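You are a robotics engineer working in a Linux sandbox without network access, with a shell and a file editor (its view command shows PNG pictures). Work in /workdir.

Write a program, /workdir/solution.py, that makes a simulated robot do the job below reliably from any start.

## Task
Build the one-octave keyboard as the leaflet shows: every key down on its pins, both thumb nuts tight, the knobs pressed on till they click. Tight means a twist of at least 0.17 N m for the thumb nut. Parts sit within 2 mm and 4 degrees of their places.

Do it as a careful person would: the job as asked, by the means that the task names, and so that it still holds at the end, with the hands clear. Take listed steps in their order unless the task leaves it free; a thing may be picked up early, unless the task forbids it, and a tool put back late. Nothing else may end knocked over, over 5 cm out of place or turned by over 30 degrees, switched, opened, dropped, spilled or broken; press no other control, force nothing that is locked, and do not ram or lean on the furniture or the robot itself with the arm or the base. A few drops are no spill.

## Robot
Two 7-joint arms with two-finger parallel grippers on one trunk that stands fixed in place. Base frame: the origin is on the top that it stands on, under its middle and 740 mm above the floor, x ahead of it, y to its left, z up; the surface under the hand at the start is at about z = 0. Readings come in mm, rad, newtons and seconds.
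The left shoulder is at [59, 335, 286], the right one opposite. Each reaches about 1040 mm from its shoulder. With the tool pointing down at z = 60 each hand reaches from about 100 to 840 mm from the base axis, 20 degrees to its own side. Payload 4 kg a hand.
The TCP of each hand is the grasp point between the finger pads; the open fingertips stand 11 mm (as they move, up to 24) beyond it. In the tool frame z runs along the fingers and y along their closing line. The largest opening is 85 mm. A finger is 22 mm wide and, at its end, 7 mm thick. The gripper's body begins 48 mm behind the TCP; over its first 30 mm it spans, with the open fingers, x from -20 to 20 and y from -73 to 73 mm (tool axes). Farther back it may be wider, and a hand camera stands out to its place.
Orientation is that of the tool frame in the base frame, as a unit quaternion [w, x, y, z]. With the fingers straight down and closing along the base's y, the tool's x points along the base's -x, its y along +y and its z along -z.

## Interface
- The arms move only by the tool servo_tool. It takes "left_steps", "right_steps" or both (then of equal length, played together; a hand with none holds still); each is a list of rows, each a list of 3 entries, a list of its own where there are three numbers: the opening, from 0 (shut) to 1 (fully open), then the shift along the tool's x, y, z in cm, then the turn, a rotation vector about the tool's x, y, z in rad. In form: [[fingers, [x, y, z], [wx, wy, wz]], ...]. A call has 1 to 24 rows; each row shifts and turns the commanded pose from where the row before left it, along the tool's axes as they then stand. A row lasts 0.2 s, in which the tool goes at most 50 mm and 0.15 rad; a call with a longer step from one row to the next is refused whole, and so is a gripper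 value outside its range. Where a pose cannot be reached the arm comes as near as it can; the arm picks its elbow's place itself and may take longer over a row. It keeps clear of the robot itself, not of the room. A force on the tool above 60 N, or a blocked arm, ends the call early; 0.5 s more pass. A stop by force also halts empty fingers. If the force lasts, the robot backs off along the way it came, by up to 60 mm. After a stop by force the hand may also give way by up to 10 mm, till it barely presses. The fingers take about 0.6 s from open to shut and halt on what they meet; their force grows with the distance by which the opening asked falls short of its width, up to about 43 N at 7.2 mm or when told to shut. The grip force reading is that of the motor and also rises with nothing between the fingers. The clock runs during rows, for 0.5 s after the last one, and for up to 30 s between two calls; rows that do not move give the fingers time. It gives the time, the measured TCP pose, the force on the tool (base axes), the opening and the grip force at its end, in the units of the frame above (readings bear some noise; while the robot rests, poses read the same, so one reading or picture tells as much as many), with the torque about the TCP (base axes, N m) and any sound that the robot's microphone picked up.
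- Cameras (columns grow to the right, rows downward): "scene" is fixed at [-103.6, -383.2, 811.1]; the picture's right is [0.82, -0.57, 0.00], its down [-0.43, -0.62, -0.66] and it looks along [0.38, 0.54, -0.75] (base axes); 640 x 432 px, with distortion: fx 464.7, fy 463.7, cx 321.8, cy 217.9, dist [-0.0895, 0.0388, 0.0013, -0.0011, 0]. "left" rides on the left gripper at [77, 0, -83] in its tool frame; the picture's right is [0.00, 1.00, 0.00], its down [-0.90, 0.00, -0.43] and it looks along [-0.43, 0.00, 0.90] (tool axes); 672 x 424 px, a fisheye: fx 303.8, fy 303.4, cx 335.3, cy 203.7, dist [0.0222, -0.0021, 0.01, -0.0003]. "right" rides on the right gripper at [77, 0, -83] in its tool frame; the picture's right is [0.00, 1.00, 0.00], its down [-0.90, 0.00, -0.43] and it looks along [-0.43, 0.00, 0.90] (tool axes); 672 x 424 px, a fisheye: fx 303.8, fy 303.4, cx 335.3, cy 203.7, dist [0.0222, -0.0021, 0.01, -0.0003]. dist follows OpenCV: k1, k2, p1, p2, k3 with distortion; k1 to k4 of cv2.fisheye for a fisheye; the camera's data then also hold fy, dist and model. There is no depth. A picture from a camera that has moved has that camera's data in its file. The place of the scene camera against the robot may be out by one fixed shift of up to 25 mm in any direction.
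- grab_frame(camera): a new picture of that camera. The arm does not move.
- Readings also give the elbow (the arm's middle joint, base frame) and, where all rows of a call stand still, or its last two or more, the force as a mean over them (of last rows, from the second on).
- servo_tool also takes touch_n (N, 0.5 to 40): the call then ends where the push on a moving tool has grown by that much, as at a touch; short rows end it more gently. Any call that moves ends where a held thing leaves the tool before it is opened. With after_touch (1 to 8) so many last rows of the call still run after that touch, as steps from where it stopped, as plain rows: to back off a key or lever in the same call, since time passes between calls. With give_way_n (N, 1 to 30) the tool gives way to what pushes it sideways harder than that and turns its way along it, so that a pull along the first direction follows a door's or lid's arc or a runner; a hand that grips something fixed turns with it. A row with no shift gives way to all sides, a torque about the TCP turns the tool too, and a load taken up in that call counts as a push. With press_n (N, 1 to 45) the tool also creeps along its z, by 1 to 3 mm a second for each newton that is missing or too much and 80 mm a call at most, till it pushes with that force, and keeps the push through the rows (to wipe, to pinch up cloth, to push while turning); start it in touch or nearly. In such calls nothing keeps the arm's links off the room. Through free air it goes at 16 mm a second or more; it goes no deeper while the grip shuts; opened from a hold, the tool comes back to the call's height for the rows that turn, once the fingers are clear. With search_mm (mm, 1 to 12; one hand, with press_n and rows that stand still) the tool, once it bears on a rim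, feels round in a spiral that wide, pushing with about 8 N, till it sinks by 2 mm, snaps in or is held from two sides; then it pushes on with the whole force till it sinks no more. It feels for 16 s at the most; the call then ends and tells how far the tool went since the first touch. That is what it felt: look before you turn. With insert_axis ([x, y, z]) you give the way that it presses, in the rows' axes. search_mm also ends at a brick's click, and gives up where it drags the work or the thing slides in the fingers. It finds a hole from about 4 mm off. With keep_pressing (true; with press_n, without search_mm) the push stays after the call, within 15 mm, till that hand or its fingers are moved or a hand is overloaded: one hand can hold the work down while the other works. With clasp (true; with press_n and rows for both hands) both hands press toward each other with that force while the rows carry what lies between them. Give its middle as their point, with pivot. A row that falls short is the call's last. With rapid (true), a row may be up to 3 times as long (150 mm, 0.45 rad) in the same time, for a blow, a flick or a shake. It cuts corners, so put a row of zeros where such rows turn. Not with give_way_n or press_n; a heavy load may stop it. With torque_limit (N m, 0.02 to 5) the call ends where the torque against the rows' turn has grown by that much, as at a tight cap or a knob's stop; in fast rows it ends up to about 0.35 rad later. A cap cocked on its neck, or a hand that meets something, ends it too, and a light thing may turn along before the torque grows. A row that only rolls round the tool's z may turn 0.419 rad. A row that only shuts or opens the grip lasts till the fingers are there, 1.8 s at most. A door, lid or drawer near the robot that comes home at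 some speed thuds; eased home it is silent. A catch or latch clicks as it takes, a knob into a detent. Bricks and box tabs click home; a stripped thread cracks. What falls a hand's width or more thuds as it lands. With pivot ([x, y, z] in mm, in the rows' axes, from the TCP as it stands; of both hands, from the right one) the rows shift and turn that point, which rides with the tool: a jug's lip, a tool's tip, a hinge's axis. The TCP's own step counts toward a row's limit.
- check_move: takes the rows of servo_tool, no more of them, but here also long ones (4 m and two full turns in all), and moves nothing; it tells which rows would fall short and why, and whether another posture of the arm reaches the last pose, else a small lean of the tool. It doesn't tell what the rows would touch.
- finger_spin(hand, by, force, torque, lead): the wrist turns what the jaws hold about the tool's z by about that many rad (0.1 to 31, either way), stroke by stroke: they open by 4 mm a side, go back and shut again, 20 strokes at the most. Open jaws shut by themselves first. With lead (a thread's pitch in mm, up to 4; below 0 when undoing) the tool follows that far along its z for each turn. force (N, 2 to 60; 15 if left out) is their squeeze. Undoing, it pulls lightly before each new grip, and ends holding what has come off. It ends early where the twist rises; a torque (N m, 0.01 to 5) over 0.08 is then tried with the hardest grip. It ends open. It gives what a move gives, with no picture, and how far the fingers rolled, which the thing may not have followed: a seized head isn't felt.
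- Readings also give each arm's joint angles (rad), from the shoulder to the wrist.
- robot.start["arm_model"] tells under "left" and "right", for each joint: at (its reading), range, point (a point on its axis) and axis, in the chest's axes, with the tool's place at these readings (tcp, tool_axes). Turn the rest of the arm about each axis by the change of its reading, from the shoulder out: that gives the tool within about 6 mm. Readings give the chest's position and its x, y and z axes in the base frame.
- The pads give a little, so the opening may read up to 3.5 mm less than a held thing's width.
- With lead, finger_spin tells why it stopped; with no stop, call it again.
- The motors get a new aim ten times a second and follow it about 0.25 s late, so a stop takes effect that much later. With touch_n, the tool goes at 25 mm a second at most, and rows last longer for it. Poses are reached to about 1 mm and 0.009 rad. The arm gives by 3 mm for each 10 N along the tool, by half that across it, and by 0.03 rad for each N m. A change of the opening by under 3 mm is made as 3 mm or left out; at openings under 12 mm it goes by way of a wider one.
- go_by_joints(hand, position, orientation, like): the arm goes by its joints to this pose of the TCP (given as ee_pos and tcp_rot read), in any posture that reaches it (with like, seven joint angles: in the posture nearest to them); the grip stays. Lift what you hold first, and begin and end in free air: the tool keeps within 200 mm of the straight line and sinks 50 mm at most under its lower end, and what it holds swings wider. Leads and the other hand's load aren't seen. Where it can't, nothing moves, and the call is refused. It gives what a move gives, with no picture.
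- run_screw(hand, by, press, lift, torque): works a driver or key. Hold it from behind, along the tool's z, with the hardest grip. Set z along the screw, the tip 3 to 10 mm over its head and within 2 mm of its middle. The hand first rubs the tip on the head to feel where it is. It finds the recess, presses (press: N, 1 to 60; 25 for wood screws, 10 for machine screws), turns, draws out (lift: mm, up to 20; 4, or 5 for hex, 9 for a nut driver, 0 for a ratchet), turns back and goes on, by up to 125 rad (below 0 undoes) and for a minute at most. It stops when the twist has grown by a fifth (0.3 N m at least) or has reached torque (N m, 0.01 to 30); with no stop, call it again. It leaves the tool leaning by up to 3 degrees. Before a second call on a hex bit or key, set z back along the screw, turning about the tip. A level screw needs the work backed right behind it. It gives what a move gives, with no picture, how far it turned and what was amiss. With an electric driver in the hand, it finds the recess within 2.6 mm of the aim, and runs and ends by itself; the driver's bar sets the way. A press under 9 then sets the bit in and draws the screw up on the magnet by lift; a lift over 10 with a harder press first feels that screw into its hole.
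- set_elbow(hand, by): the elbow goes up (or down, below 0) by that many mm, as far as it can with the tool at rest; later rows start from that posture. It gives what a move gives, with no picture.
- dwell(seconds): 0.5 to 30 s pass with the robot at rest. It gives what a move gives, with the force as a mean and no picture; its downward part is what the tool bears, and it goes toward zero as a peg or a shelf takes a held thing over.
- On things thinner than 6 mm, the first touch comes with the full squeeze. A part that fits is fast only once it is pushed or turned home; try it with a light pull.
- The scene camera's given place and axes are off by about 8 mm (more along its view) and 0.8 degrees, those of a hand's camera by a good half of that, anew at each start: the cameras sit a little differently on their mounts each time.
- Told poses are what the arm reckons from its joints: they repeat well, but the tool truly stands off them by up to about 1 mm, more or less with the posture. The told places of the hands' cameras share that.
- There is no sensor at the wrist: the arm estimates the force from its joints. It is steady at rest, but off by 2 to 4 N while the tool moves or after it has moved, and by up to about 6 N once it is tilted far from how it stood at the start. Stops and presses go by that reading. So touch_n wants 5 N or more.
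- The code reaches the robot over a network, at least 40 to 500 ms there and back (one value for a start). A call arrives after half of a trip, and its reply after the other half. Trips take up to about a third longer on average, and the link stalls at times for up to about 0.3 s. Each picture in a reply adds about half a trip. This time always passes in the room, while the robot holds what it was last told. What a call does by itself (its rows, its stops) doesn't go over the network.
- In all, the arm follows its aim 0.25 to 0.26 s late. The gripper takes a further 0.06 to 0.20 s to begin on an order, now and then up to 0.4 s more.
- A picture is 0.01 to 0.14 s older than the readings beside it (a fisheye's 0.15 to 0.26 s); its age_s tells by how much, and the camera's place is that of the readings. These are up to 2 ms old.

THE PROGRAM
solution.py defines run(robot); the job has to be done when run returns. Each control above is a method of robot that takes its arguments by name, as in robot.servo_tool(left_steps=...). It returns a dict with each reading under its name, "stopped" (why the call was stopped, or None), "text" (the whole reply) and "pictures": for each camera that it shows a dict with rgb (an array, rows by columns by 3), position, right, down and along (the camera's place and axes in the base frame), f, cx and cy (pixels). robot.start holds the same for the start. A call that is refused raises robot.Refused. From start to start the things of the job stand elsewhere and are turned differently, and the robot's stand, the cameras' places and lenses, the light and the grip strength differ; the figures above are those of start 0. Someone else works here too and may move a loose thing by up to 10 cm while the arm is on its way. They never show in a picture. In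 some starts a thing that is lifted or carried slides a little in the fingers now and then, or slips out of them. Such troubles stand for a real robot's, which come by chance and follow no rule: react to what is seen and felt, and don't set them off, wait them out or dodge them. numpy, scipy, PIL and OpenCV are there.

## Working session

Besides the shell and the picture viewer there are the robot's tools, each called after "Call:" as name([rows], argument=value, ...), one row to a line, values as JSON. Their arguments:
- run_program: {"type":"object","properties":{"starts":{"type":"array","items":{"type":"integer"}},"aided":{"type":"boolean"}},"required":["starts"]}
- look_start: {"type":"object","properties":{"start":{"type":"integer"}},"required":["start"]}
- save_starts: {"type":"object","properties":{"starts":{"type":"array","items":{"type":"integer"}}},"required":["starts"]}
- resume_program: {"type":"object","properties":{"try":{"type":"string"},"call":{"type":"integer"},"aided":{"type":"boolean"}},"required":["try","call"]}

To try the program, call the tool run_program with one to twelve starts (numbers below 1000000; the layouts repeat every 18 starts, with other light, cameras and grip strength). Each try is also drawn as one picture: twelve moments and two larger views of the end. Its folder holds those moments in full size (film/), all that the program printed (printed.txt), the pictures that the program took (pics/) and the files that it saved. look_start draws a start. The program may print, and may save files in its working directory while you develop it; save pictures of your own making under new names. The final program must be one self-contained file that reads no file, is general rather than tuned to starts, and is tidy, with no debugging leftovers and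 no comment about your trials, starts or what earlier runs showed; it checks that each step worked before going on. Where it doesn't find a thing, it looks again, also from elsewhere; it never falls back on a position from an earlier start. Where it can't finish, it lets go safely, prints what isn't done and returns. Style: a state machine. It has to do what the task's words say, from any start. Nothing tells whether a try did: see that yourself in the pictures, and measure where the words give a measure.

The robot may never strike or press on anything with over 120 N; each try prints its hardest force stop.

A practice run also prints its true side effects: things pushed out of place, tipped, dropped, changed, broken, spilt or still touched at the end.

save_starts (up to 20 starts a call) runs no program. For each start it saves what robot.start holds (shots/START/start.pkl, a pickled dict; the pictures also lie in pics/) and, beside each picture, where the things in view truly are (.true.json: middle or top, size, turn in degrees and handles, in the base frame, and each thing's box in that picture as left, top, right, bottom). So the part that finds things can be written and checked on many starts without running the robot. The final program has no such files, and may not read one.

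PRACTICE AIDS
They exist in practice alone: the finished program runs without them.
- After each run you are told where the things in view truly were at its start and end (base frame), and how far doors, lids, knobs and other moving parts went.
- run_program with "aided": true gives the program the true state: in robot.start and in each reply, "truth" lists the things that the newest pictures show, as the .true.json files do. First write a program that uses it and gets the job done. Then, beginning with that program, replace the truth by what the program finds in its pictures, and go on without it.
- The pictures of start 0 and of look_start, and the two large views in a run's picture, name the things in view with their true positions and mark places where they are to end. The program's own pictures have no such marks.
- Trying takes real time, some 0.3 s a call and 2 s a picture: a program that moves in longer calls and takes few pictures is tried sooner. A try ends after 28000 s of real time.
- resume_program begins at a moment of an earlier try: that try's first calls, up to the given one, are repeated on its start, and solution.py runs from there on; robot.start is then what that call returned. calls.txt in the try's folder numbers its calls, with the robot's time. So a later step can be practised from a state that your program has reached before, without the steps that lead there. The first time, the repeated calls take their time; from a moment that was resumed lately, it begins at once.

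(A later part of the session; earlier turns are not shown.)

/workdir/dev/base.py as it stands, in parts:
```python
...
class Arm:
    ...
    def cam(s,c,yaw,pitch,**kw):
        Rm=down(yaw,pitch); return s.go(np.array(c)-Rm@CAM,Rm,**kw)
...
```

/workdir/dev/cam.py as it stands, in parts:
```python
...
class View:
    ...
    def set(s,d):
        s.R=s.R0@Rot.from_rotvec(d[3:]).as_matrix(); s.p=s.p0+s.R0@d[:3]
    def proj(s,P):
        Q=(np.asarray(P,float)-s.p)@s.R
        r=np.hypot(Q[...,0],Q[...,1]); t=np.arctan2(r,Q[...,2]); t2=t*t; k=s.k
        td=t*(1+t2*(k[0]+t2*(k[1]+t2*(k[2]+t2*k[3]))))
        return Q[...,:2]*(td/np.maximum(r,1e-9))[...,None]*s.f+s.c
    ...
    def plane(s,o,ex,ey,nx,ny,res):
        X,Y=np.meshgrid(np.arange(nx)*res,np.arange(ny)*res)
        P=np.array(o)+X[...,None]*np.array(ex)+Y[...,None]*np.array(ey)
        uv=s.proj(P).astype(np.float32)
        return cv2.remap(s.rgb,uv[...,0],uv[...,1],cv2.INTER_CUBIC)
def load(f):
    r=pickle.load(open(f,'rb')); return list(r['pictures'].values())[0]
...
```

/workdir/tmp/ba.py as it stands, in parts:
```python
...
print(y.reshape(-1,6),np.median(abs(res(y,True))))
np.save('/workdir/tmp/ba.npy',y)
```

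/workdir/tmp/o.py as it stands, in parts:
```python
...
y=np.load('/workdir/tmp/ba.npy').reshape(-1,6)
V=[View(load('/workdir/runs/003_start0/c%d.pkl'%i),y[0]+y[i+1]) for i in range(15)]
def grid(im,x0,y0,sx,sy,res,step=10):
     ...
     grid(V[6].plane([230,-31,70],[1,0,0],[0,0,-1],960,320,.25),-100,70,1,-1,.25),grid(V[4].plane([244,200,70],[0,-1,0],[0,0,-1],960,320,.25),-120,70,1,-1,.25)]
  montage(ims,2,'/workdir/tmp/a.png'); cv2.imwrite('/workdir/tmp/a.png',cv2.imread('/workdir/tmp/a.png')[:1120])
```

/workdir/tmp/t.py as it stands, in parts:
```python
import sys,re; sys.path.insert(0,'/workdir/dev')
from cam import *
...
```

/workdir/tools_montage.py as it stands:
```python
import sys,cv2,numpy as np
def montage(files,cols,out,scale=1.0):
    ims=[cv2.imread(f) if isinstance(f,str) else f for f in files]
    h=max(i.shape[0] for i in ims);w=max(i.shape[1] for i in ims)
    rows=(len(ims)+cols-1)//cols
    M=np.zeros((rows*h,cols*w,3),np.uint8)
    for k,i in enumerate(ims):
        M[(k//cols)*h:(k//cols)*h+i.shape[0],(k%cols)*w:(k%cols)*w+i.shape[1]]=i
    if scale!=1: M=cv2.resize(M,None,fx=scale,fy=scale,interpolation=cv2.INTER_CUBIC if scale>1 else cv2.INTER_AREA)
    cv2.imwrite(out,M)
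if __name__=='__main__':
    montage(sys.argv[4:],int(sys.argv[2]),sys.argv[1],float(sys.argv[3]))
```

```bash
cd /workdir; mkdir -p src; cat > src/a_geom.py <<'E'
import math
from dataclasses import dataclass, field

import cv2
import numpy as np
from scipy.spatial.transform import Rotation

# ---------------------------------------------------------------- poses


def vec(*values):
    return np.array(values, float)


def rot(vector):
    return cv2.Rodrigues(np.asarray(vector, float))[0]


def rotvec(matrix):
    return Rotation.from_matrix(matrix).as_rotvec()


def wrap(angle):
    return (angle + math.pi) % (2 * math.pi) - math.pi


def norm(v):
    return np.linalg.norm(v, axis=-1)


def unit(v):
    return v / np.maximum(norm(v), 1e-12)[..., None]


class Pose:
    """A rigid placement: rotation R and position p (mm)."""

    def __init__(self, p=(0, 0, 0), R=None):
        self.p = np.array(p, float)
        self.R = np.eye(3) if R is None else np.array(R, float)

    @staticmethod
    def flat(x, y, z=0.0, yaw=0.0):
        return Pose((x, y, z), rot((0, 0, yaw)))

    def __matmul__(self, other):
        return Pose(self(other.p), self.R @ other.R)

    def __call__(self, points):
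        return np.asarray(points, float) @ self.R.T + self.p

    def inv(self):
        return Pose(-self.R.T @ self.p, self.R.T)

    def nudged(self, twist):
        """Shifted and turned along its own axes."""
        return self @ Pose(twist[:3], rot(twist[3:]))

    def twist_to(self, other):
        step = self.inv() @ other
        return np.r_[step.p, rotvec(step.R)]

    def shifted(self, by):
        return Pose(self.p + by, self.R)

    def raised(self, by):
        return self.shifted((0, 0, by))

    @property
    def yaw(self):
        return math.atan2(self.R[1, 0] - self.R[0, 1], self.R[0, 0] + self.R[1, 1])

    @property
    def tilt(self):
        return math.acos(min(1.0, max(-1.0, self.R[2, 2])))
E
cat > dev/geo_fit.py <<'E'
import sys; sys.path.insert(0,'/workdir/dev'); sys.path.insert(0,'/workdir'); sys.path.insert(0,'/workdir/src')
from cam import *
from tools_montage import montage
np.set_printoptions(precision=3,suppress=True,linewidth=170)
P0=dict(wi=94.5,wo=111,vf=-86,vr=86,vs=27,zb=12,zf=13.5,zc=20,zh=38,zk=37,vk=49,vkr=84,s0=-70,s1=-50,s2=-29,s3=-13,s4=26,s5=46,
 pitch=23.5,vw=-60,vb=-21,vp=36,pr=1.4,us=103,vst=67,rs=2.5,zs=58,uk=47,rk=3,zsh=58,vbase=-85,zfoot=0,
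 **{'r%d'%i:u for i,u in enumerate([-85.5,-73,-61,-48.5,-36,-12,0,12,24.5,36.5,49,61,85.5])},**{'b%d'%i:u for i,u in enumerate([-73,-48.5,0,24.5,49])})
def model(g,cam):
    S=[];B=[]
    def seg(a,b,n,kind=0):
        t=(np.arange(n)+.5)/n; a=np.array(a,float);b=np.array(b,float); d=(b-a)/np.linalg.norm(b-a)
        S.append(np.c_[a+t[:,None]*(b-a),np.tile(d,(n,1)),np.full(n,kind),np.full(n,len(S))])
    wi,wo=g['wi'],g['wo']
    for k in range(6): seg([-90,g['s%d'%k],g['zf']],[90,g['s%d'%k],g['zf']],40,1)
    seg([-90,g['vbase'],g['zb']],[90,g['vbase'],g['zb']],30); seg([-90,g['vbase'],g['zfoot']],[90,g['vbase'],g['zfoot']],30)
    seg([-90,g['vk'],g['zk']],[90,g['vk'],g['zk']],30); seg([-90,g['vkr'],g['zk']],[90,g['vkr'],g['zk']],30)
    B.append([[-wi,g['vbase'],0],[wi,g['vr'],g['zb']]]);B.append([[-wi,g['vk'],0],[wi,g['vkr'],g['zk']]])
    for s in(-1,1):
        for v0,v1,z,n in((g['vf'],g['vs'],g['zc'],20),(g['vs'],g['vr'],g['zh'],10)):
            B.append([[min(s*wi,s*wo),v0,0],[max(s*wi,s*wo),v1,z]])
            for u in (wi,wo): seg([s*u,v0+3,z],[s*u,v1-3,z],n)
            seg([s*wo,v0+3,g['zfoot']],[s*wo,v1-3,g['zfoot']],n)
            seg([s*(wi+3),v0,z],[s*(wo-3),v0,z],4)
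        seg([s*(wi+3),g['vr'],g['zh']],[s*(wo-3),g['vr'],g['zh']],4)
        seg([s*wi,-83,g['zb']],[s*wi,-73,g['zb']],3);seg([s*wi,-47,g['zb']],[s*wi,-32,g['zb']],4);seg([s*wi,-10,g['zb']],[s*wi,22,g['zb']],8)
        for u in (wi,wo): seg([s*u,g['vf'],3],[s*u,g['vf'],11],3)
        seg([s*wo,g['vr'],3],[s*wo,g['vr'],34],6)
    def pin(u,v,r,z0,z1,n,kind):
        d=np.array([v-cam[1],cam[0]-u]);d/=np.linalg.norm(d)
        for s in(-1,1): seg([u+s*r*d[0],v+s*r*d[1],z0],[u+s*r*d[0],v+s*r*d[1],z1],n,kind)
    for k in range(8): pin((k-3.5)*g['pitch'],g['vw'],g['pr'],15,20,3,2)
    for k in range(5): pin(g['b%d'%k],g['vb'],g['pr'],15,19,3,2)
    for k in range(13): pin(g['r%d'%k],g['vp'],g['pr'],15,24,4,2)
    for s in(-1,1): pin(s*g['us'],g['vst'],g['rs'],41,55,5,0)
    for s in(-1,0,1): pin(s*g['uk'],g['vst'],g['rk'],41,55,5,0)
    return np.concatenate(S),np.array(B)
def hidden(P,c,B,eps=0.6):
    d=c-P; d=np.where(abs(d)<1e-9,1e-9,d)
    a=(B[None,:,0]+eps-P[:,None])/d[:,None]; b=(B[None,:,1]-eps-P[:,None])/d[:,None]
    t0=np.minimum(a,b).max(2);t1=np.maximum(a,b).min(2)
    return ((t0<t1)&(t1>0)&(t0<1)).any(1)
def grip_boxes(gap):
    tip=24-3*(gap/85)**2-(8*(gap/85)**4 if 0 else 0);h=gap/2
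    if gap>80: tip=11.5
    B=[]
    for y0,y1,x,z0,z1 in((h-1.5,h+9,13,tip-40,tip+1.5),(h,h+17,15,tip-62,tip-6),(min(h,20),h+36,21,-90,tip-33),(0,60,38,-120,-62)):
        B+= [[[-x,y0,z0],[x,y1,z1]],[[-x,-y1,z0],[x,-y0,z1]]]
    return np.array(B,float)
MR=np.array([[0,1,0],[-.9032,0,-.4292],[-.4292,0,.9032]])
def edges(v,P,T,kind,L):
    uv=v.proj(P); t=v.proj(P+0.2*T)-uv; tl=np.linalg.norm(t,axis=1); t/=tl[:,None]+1e-9; n=np.c_[-t[:,1],t[:,0]]
    s=np.arange(-L-2,L+2.01,.5)
    im=v.rgb.astype(np.float32)
    pr=0
    for o in(-1,0,1):
        q=(uv[:,None]+n[:,None]*s[None,:,None]+o*t[:,None]).astype(np.float32)
        pr=pr+cv2.remap(im,q[...,0],q[...,1],cv2.INTER_LINEAR)/3
    red=(200*(pr[...,0]-pr[...,1])/(pr[...,0]+pr[...,1]+10))[...,None]*np.ones(3)/1.7
    pr=np.where((kind>0)[:,None,None],red,pr)
    from scipy.ndimage import gaussian_filter1d
    g=np.linalg.norm(gaussian_filter1d(pr,1.4,axis=1,order=1),axis=2)*2
    pk=(g[:,1:-1]>g[:,:-2])&(g[:,1:-1]>=g[:,2:])
    sc=np.where(pk,g[:,1:-1]*np.exp(-.5*(s[1:-1]/(L*.5))**2),0); j=sc.argmax(1)+1;i=np.arange(len(j))
    a,b,c=g[i,j-1],g[i,j],g[i,j+1]; off=s[j]+.25*(a-c)/np.minimum(a-2*b+c,-1e-6)
    ok=(b>4)&(abs(off)<L)&(tl>0.08)&(uv[:,0]>5)&(uv[:,0]<667)&(uv[:,1]>5)&(uv[:,1]<419)&(np.linalg.norm(uv-v.c,axis=1)<320)
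    return uv+n*off[:,None],n,ok
if __name__=='__main__':
    y=np.load('/workdir/tmp/ba.npy').reshape(-1,6)
    idx=[0,1,2,3,4,5,6,8,9,10,12]
    V=[View(load('/workdir/runs/003_start0/c%d.pkl'%i)) for i in idx]+[View(load('/workdir/runs/002_start0/%s.pkl'%n)) for n in ['case0','case1','case2','case3','panel']]
    keys=[k for k in P0 if k not in('wo',)]
    x=np.r_[[P0[k] for k in keys],[330,80,0,0],[.8,.3,5.5,.006,.002,-.007],np.zeros(6*len(V))]; nk=len(keys)
    x0=x.copy()
    sg=np.r_[np.full(nk,2.),[1,1,.01,.5],[3,3,3,.01,.01,.01],np.tile([.4,.4,.4,.002,.002,.002],len(V))]
    def state(x):
        g=dict(P0);g.update(zip(keys,x[:nk])); R=Rot.from_rotvec([0,0,-np.pi/2+x[nk+2]]).as_matrix(); p=np.r_[x[nk:nk+2],x[nk+3]]
        for k,v in enumerate(V): v.set(x[nk+4:nk+10]+x[nk+10+6*k:nk+16+6*k])
        return g,R,p
    for L in(7,5,4,3,3,2.5,2.5):
        g,R,p=state(x);obs=[]
        for v in V:
            c=R.T@(v.p-p);S,B=model(g,c);W=S[:,:3]@R.T+p
            Rt=v.R0@MR; pt=v.p0-Rt@[77,0,-83]
            vis=~hidden(S[:,:3],c,B)&~hidden((W-pt)@Rt,(v.p-pt)@Rt,grip_boxes(85),0)
            q,n,ok=edges(v,W,S[:,3:6]@R.T,S[:,6],L); ok&=vis
            if L>4: ok&=S[:,6]!=2
            obs.append((q[ok],n[ok],ok))
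        def res(x,only=None):
            g,R,p=state(x);out=[]
            for k,(v,(q,n,ok)) in enumerate(zip(V,obs)):
                if only is not None and k!=only: out.append(cache[k]); continue
                S,_=model(g,R.T@(v.p-p)); out.append(((v.proj(S[ok,:3]@R.T+p)-q)*n).sum(1))
            return out
        cache=res(x); r=np.concatenate(cache)
        J=np.array([(np.concatenate(res(x+np.eye(len(x))[i]*sg[i]*.01,None if i<nk+10 else (i-nk-10)//6))-r)*100 for i in range(len(x))]).T
        d=np.zeros(len(x))
        for it in range(12):
            e=r+J@d; w=1/(1+(e/(L*.15))**2)/1.0**2
            d=np.linalg.solve(J.T@(J*w[:,None])+np.eye(len(x)),-J.T@(w*r)-(x-x0)/sg)
        x=x+d*sg; print(L,len(r),np.median(abs(r+J@d)))
    print({k:round(float(a),2) for k,a in zip(keys,x)}); print(x[nk:nk+4]); print(x[nk+4:].reshape(-1,6)*[1,1,1,1e3,1e3,1e3])
    g,R,p=state(x);ims=[]
    pickle.dump([(v.R,v.p) for v in V]+[(R,p)],open('/workdir/tmp/geo.pkl','wb'))
    for v,(q,n,ok) in list(zip(V,obs)):
        im=cv2.resize(v.rgb[:,:,::-1],None,fx=2,fy=2,interpolation=cv2.INTER_CUBIC); S,_=model(g,R.T@(v.p-p))
        for a in v.proj(S[ok,:3]@R.T+p): cv2.circle(im,(int((a[0]*2+.5)*16),int((a[1]*2+.5)*16)),14,(0,255,255),-1,cv2.LINE_AA,4)
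        ims.append(im[::-1,::-1][150:,200:1150])
    montage([ims[i] for i in (4,6,13,15)],2,'/workdir/tmp/a.png')
E
time python3 dev/geo_fit.py
```

```text
7 6733 0.4048533281222493
5 6671 0.37015446190187734
4 8208 0.4015853162207455
3 8128 0.3671417822886418
3 8106 0.3570365025306692
2.5 8007 0.3451102368420329
2.5 7997 0.3409549922496981
{'wi': 95.46, 'vf': -85.59, 'vr': 86.27, 'vs': 25.51, 'zb': 13.61, 'zf': 15.22, 'zc': 21.46, 'zh': 39.11, 'zk': 39.72, 'vk': 49.28, 'vkr': 84.17, 's0': -70.17, 's1': -49.61, 's2': -30.01, 's3': -13.45, 's4': 26.24, 's5': 46.99, 'pitch': 23.38, 'vw': -60.11, 'vb': -22.19, 'vp': 36.07, 'pr': 1.33, 'us': 100.67, 'vst': 64.76, 'rs': 0.01, 'zs': 58.0, 'uk': 46.71, 'rk': 2.42, 'zsh': 58.0, 'vbase': -83.82, 'zfoot': 1.23, 'r0': -83.69, 'r1': -71.46, 'r2': -59.61, 'r3': -47.55, 'r4': -36.04, 'r5': -12.18, 'r6': -0.22, 'r7': 11.48, 'r8': 23.13, 'r9': 35.05, 'r10': 46.78, 'r11': 58.63, 'r12': 86.6, 'b0': -71.76, 'b1': -47.77, 'b2': -0.47, 'b3': 23.56, 'b4': 47.04}
[329.336  79.95    0.001   0.615]
[[ 1.57   0.243  4.728  4.917  1.346 -9.004]
 [-0.165  0.1   -0.008 -0.059  0.51  -0.502]
 [-0.021  0.085  0.193 -1.54   0.293 -0.057]
 [ 0.348 -0.049  0.207 -0.002  0.687 -0.186]
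 [-0.107 -0.326 -0.307  0.482 -0.081  0.038]
 [-0.153  0.133  0.219 -1.449 -0.288  0.242]
 [ 0.061  0.136  0.336  0.997 -0.804  1.843]
 [-0.119 -0.458 -0.017 -0.412 -1.049  0.83 ]
 [ 0.139  0.039 -0.182  0.704  0.996 -1.065]
 [ 0.161  0.196 -0.309  0.011  0.739 -0.228]
 [-0.103 -0.176 -0.439  2.202 -0.632  0.087]
 [ 0.116  0.312 -0.194  0.088  0.704 -0.465]
 [-0.053  0.048 -0.23   0.    -0.346 -0.146]
 [ 0.178 -0.243  0.571  0.941 -0.553 -0.663]
 [-0.266 -0.09   0.251  0.066 -0.293  0.164]
 [ 0.29  -0.408  0.178 -0.028  0.829 -0.053]
 [-0.293  0.7   -0.283 -2.044 -0.737  0.08 ]]
real	0m38.857s
user	0m38.286s
sys	0m0.321s
```

View /workdir/tmp/a.png

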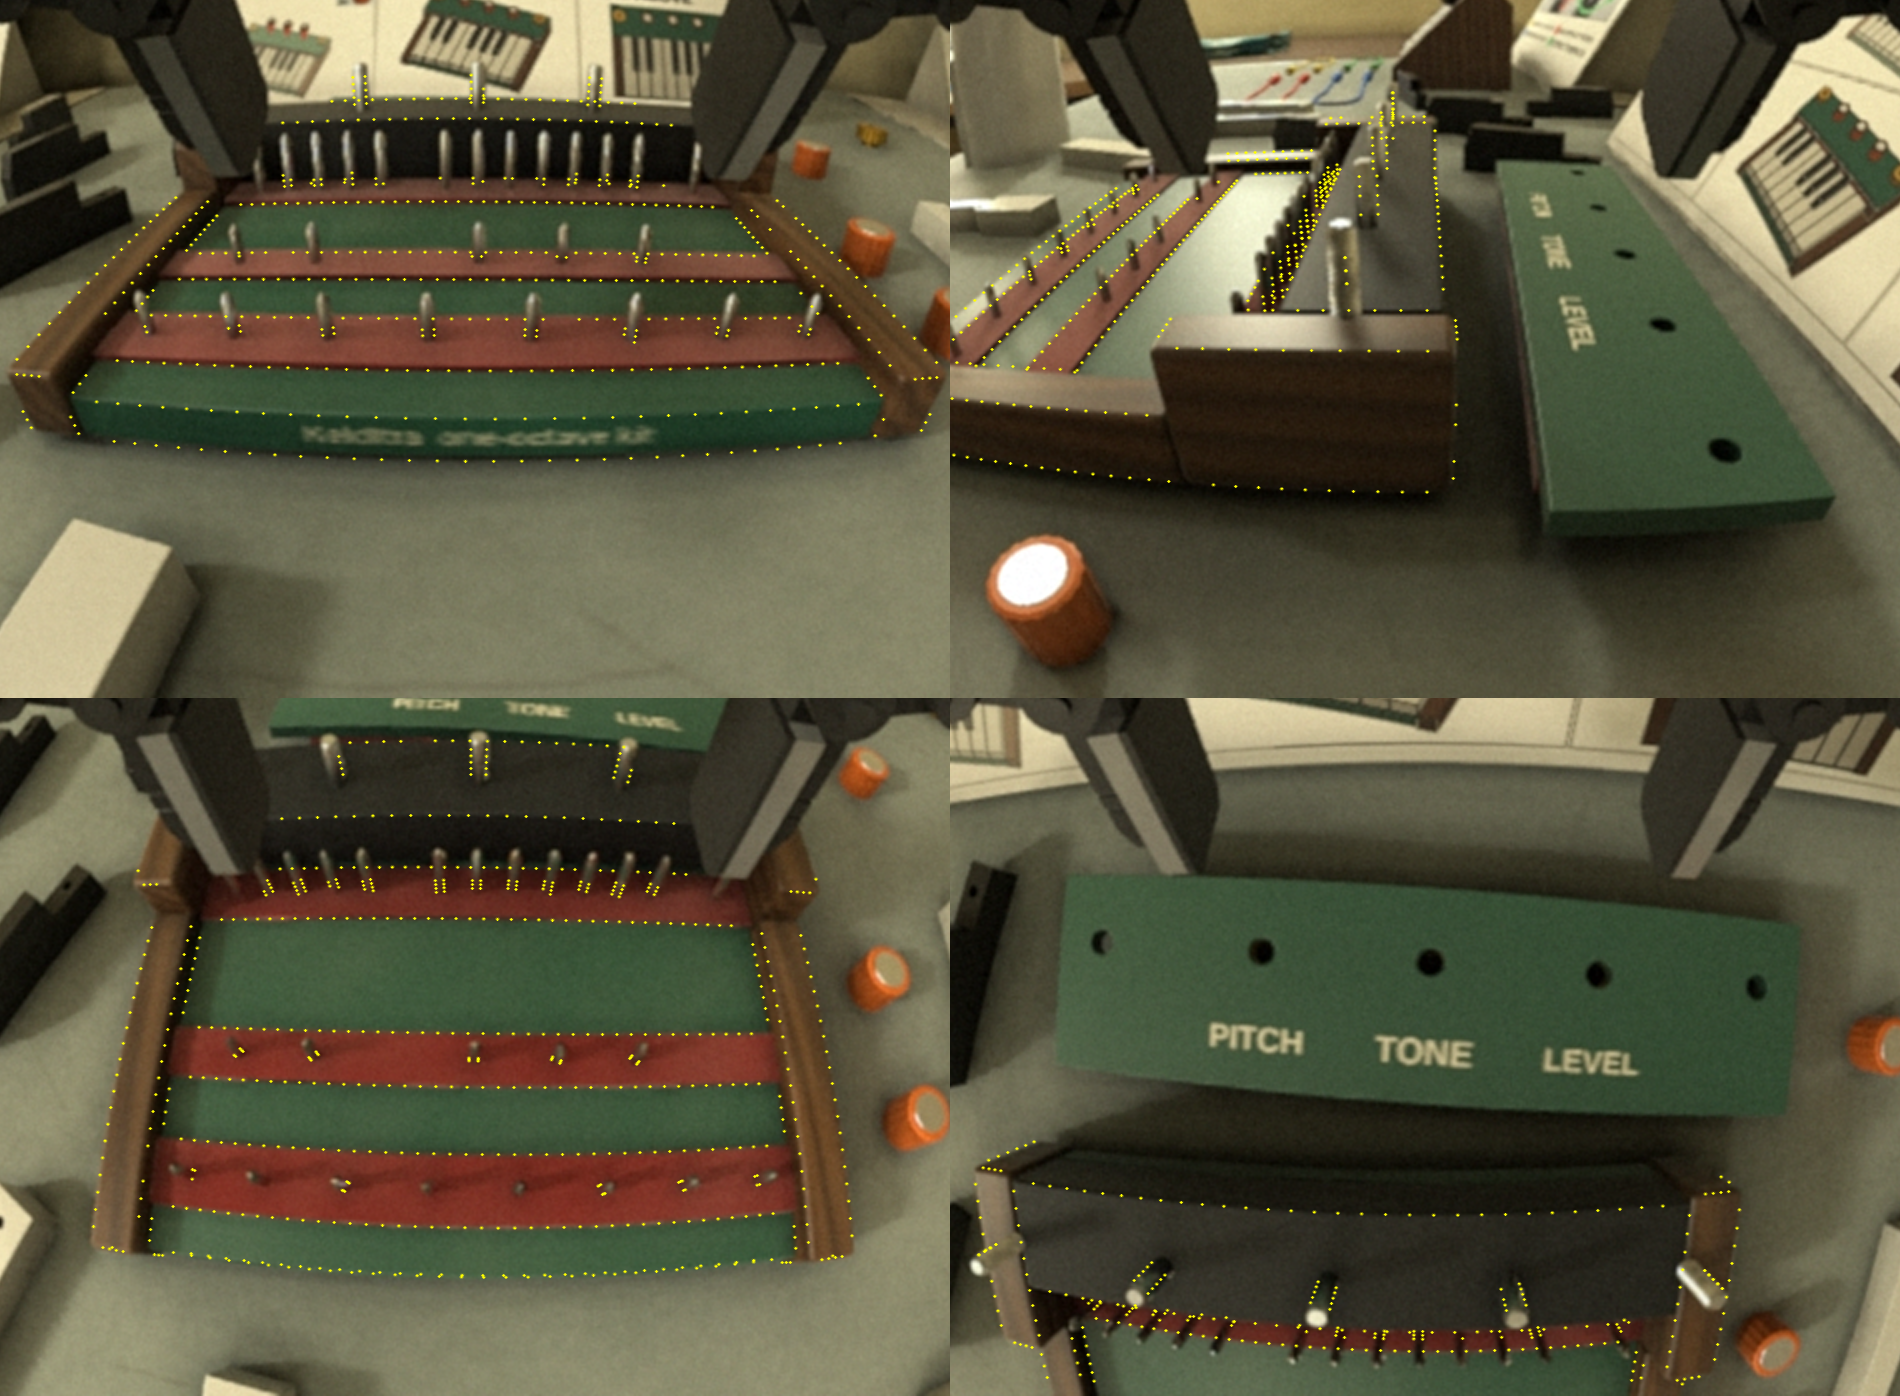

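```bash
cd /workdir; cat > tmp/o.py <<'E'
import sys; sys.path.insert(0,'/workdir/dev'); sys.path.insert(0,'/workdir')
from cam import *
from tools_montage import montage
d=np.array([1.57,0.243,4.728,4.9e-3,1.35e-3,-9e-3])
def V(f,d=d): return View(load('/workdir/runs/'+f+'.pkl'),d)
def grid(im,x0,y0,sx,sy,res,step=10,gam=.7):
    im=np.ascontiguousarray((255*(im[:,:,::-1]/255.)**gam).astype(np.uint8))
    for i in range(0,im.shape[1],int(step/res)):
        cv2.line(im,(i,0),(i,8),(0,255,255)); cv2.putText(im,'%d'%round(x0+sx*i*res),(i+1,18),0,0.33,(0,255,255))
    for i in range(0,im.shape[0],int(step/res)):
        cv2.line(im,(0,i),(8,i),(0,255,255)); cv2.putText(im,'%d'%round(y0+sy*i*res),(9,i+4),0,0.33,(0,255,255))
    return im
def top(v,x,y,yaw,z,w=150,h=40,res=.2,gam=.7):
    a=math.radians(yaw); u=np.array([math.cos(a),math.sin(a),0]); t=np.array([-u[1],u[0],0])
    return grid(v.plane(np.array([x,y,z])-t*(w//20*10)-u*h/2,t,u,int(w/res),int(h/res),res),-(w//20*10),-h/2,1,1,res,gam=gam)
def side(v,x,y,yaw,off,w=150,h=40,res=.2,gam=.7,z0=35):
    a=math.radians(yaw); u=np.array([math.cos(a),math.sin(a),0]); t=np.array([-u[1],u[0],0])
    return grid(v.plane(np.array([x,y,z0])-t*(w//20*10)+u*off,t,[0,0,-1],int(w/res),int(h/res),res),-(w//20*10),z0,1,-1,res,gam=gam)
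if __name__=='__main__':
  k=V('002_start0/keysR'); l=V('002_start0/keysL',np.zeros(6)); b=V('002_start0/black',np.zeros(6))
  ims=[top(k,313,-132,-95,16),top(k,337,-195,-87,16),top(k,340,-255,-88,16),top(l,268,335,-95,16),top(l,197,259,-117,16),top(V('003_start0/fing26'),191,-133,8,16),
   side(V('003_start0/c3'),347,256,-118,5.5,gam=.5),side(V('003_start0/c2'),473,219,-109,5.5,gam=.5),top(b,451,325,-102,28,gam=.5),top(b,451,325,-102,16,gam=.5),
   side(V('003_start0/c6'),468,55,-94,111,z0=30),top(V('002_start0/panel'),468,55,176,23,w=250,h=70,res=1/3)]
  montage(ims,2,'/workdir/tmp/a.png')
E
python3 tmp/o.py
```

```text
(no output)
```

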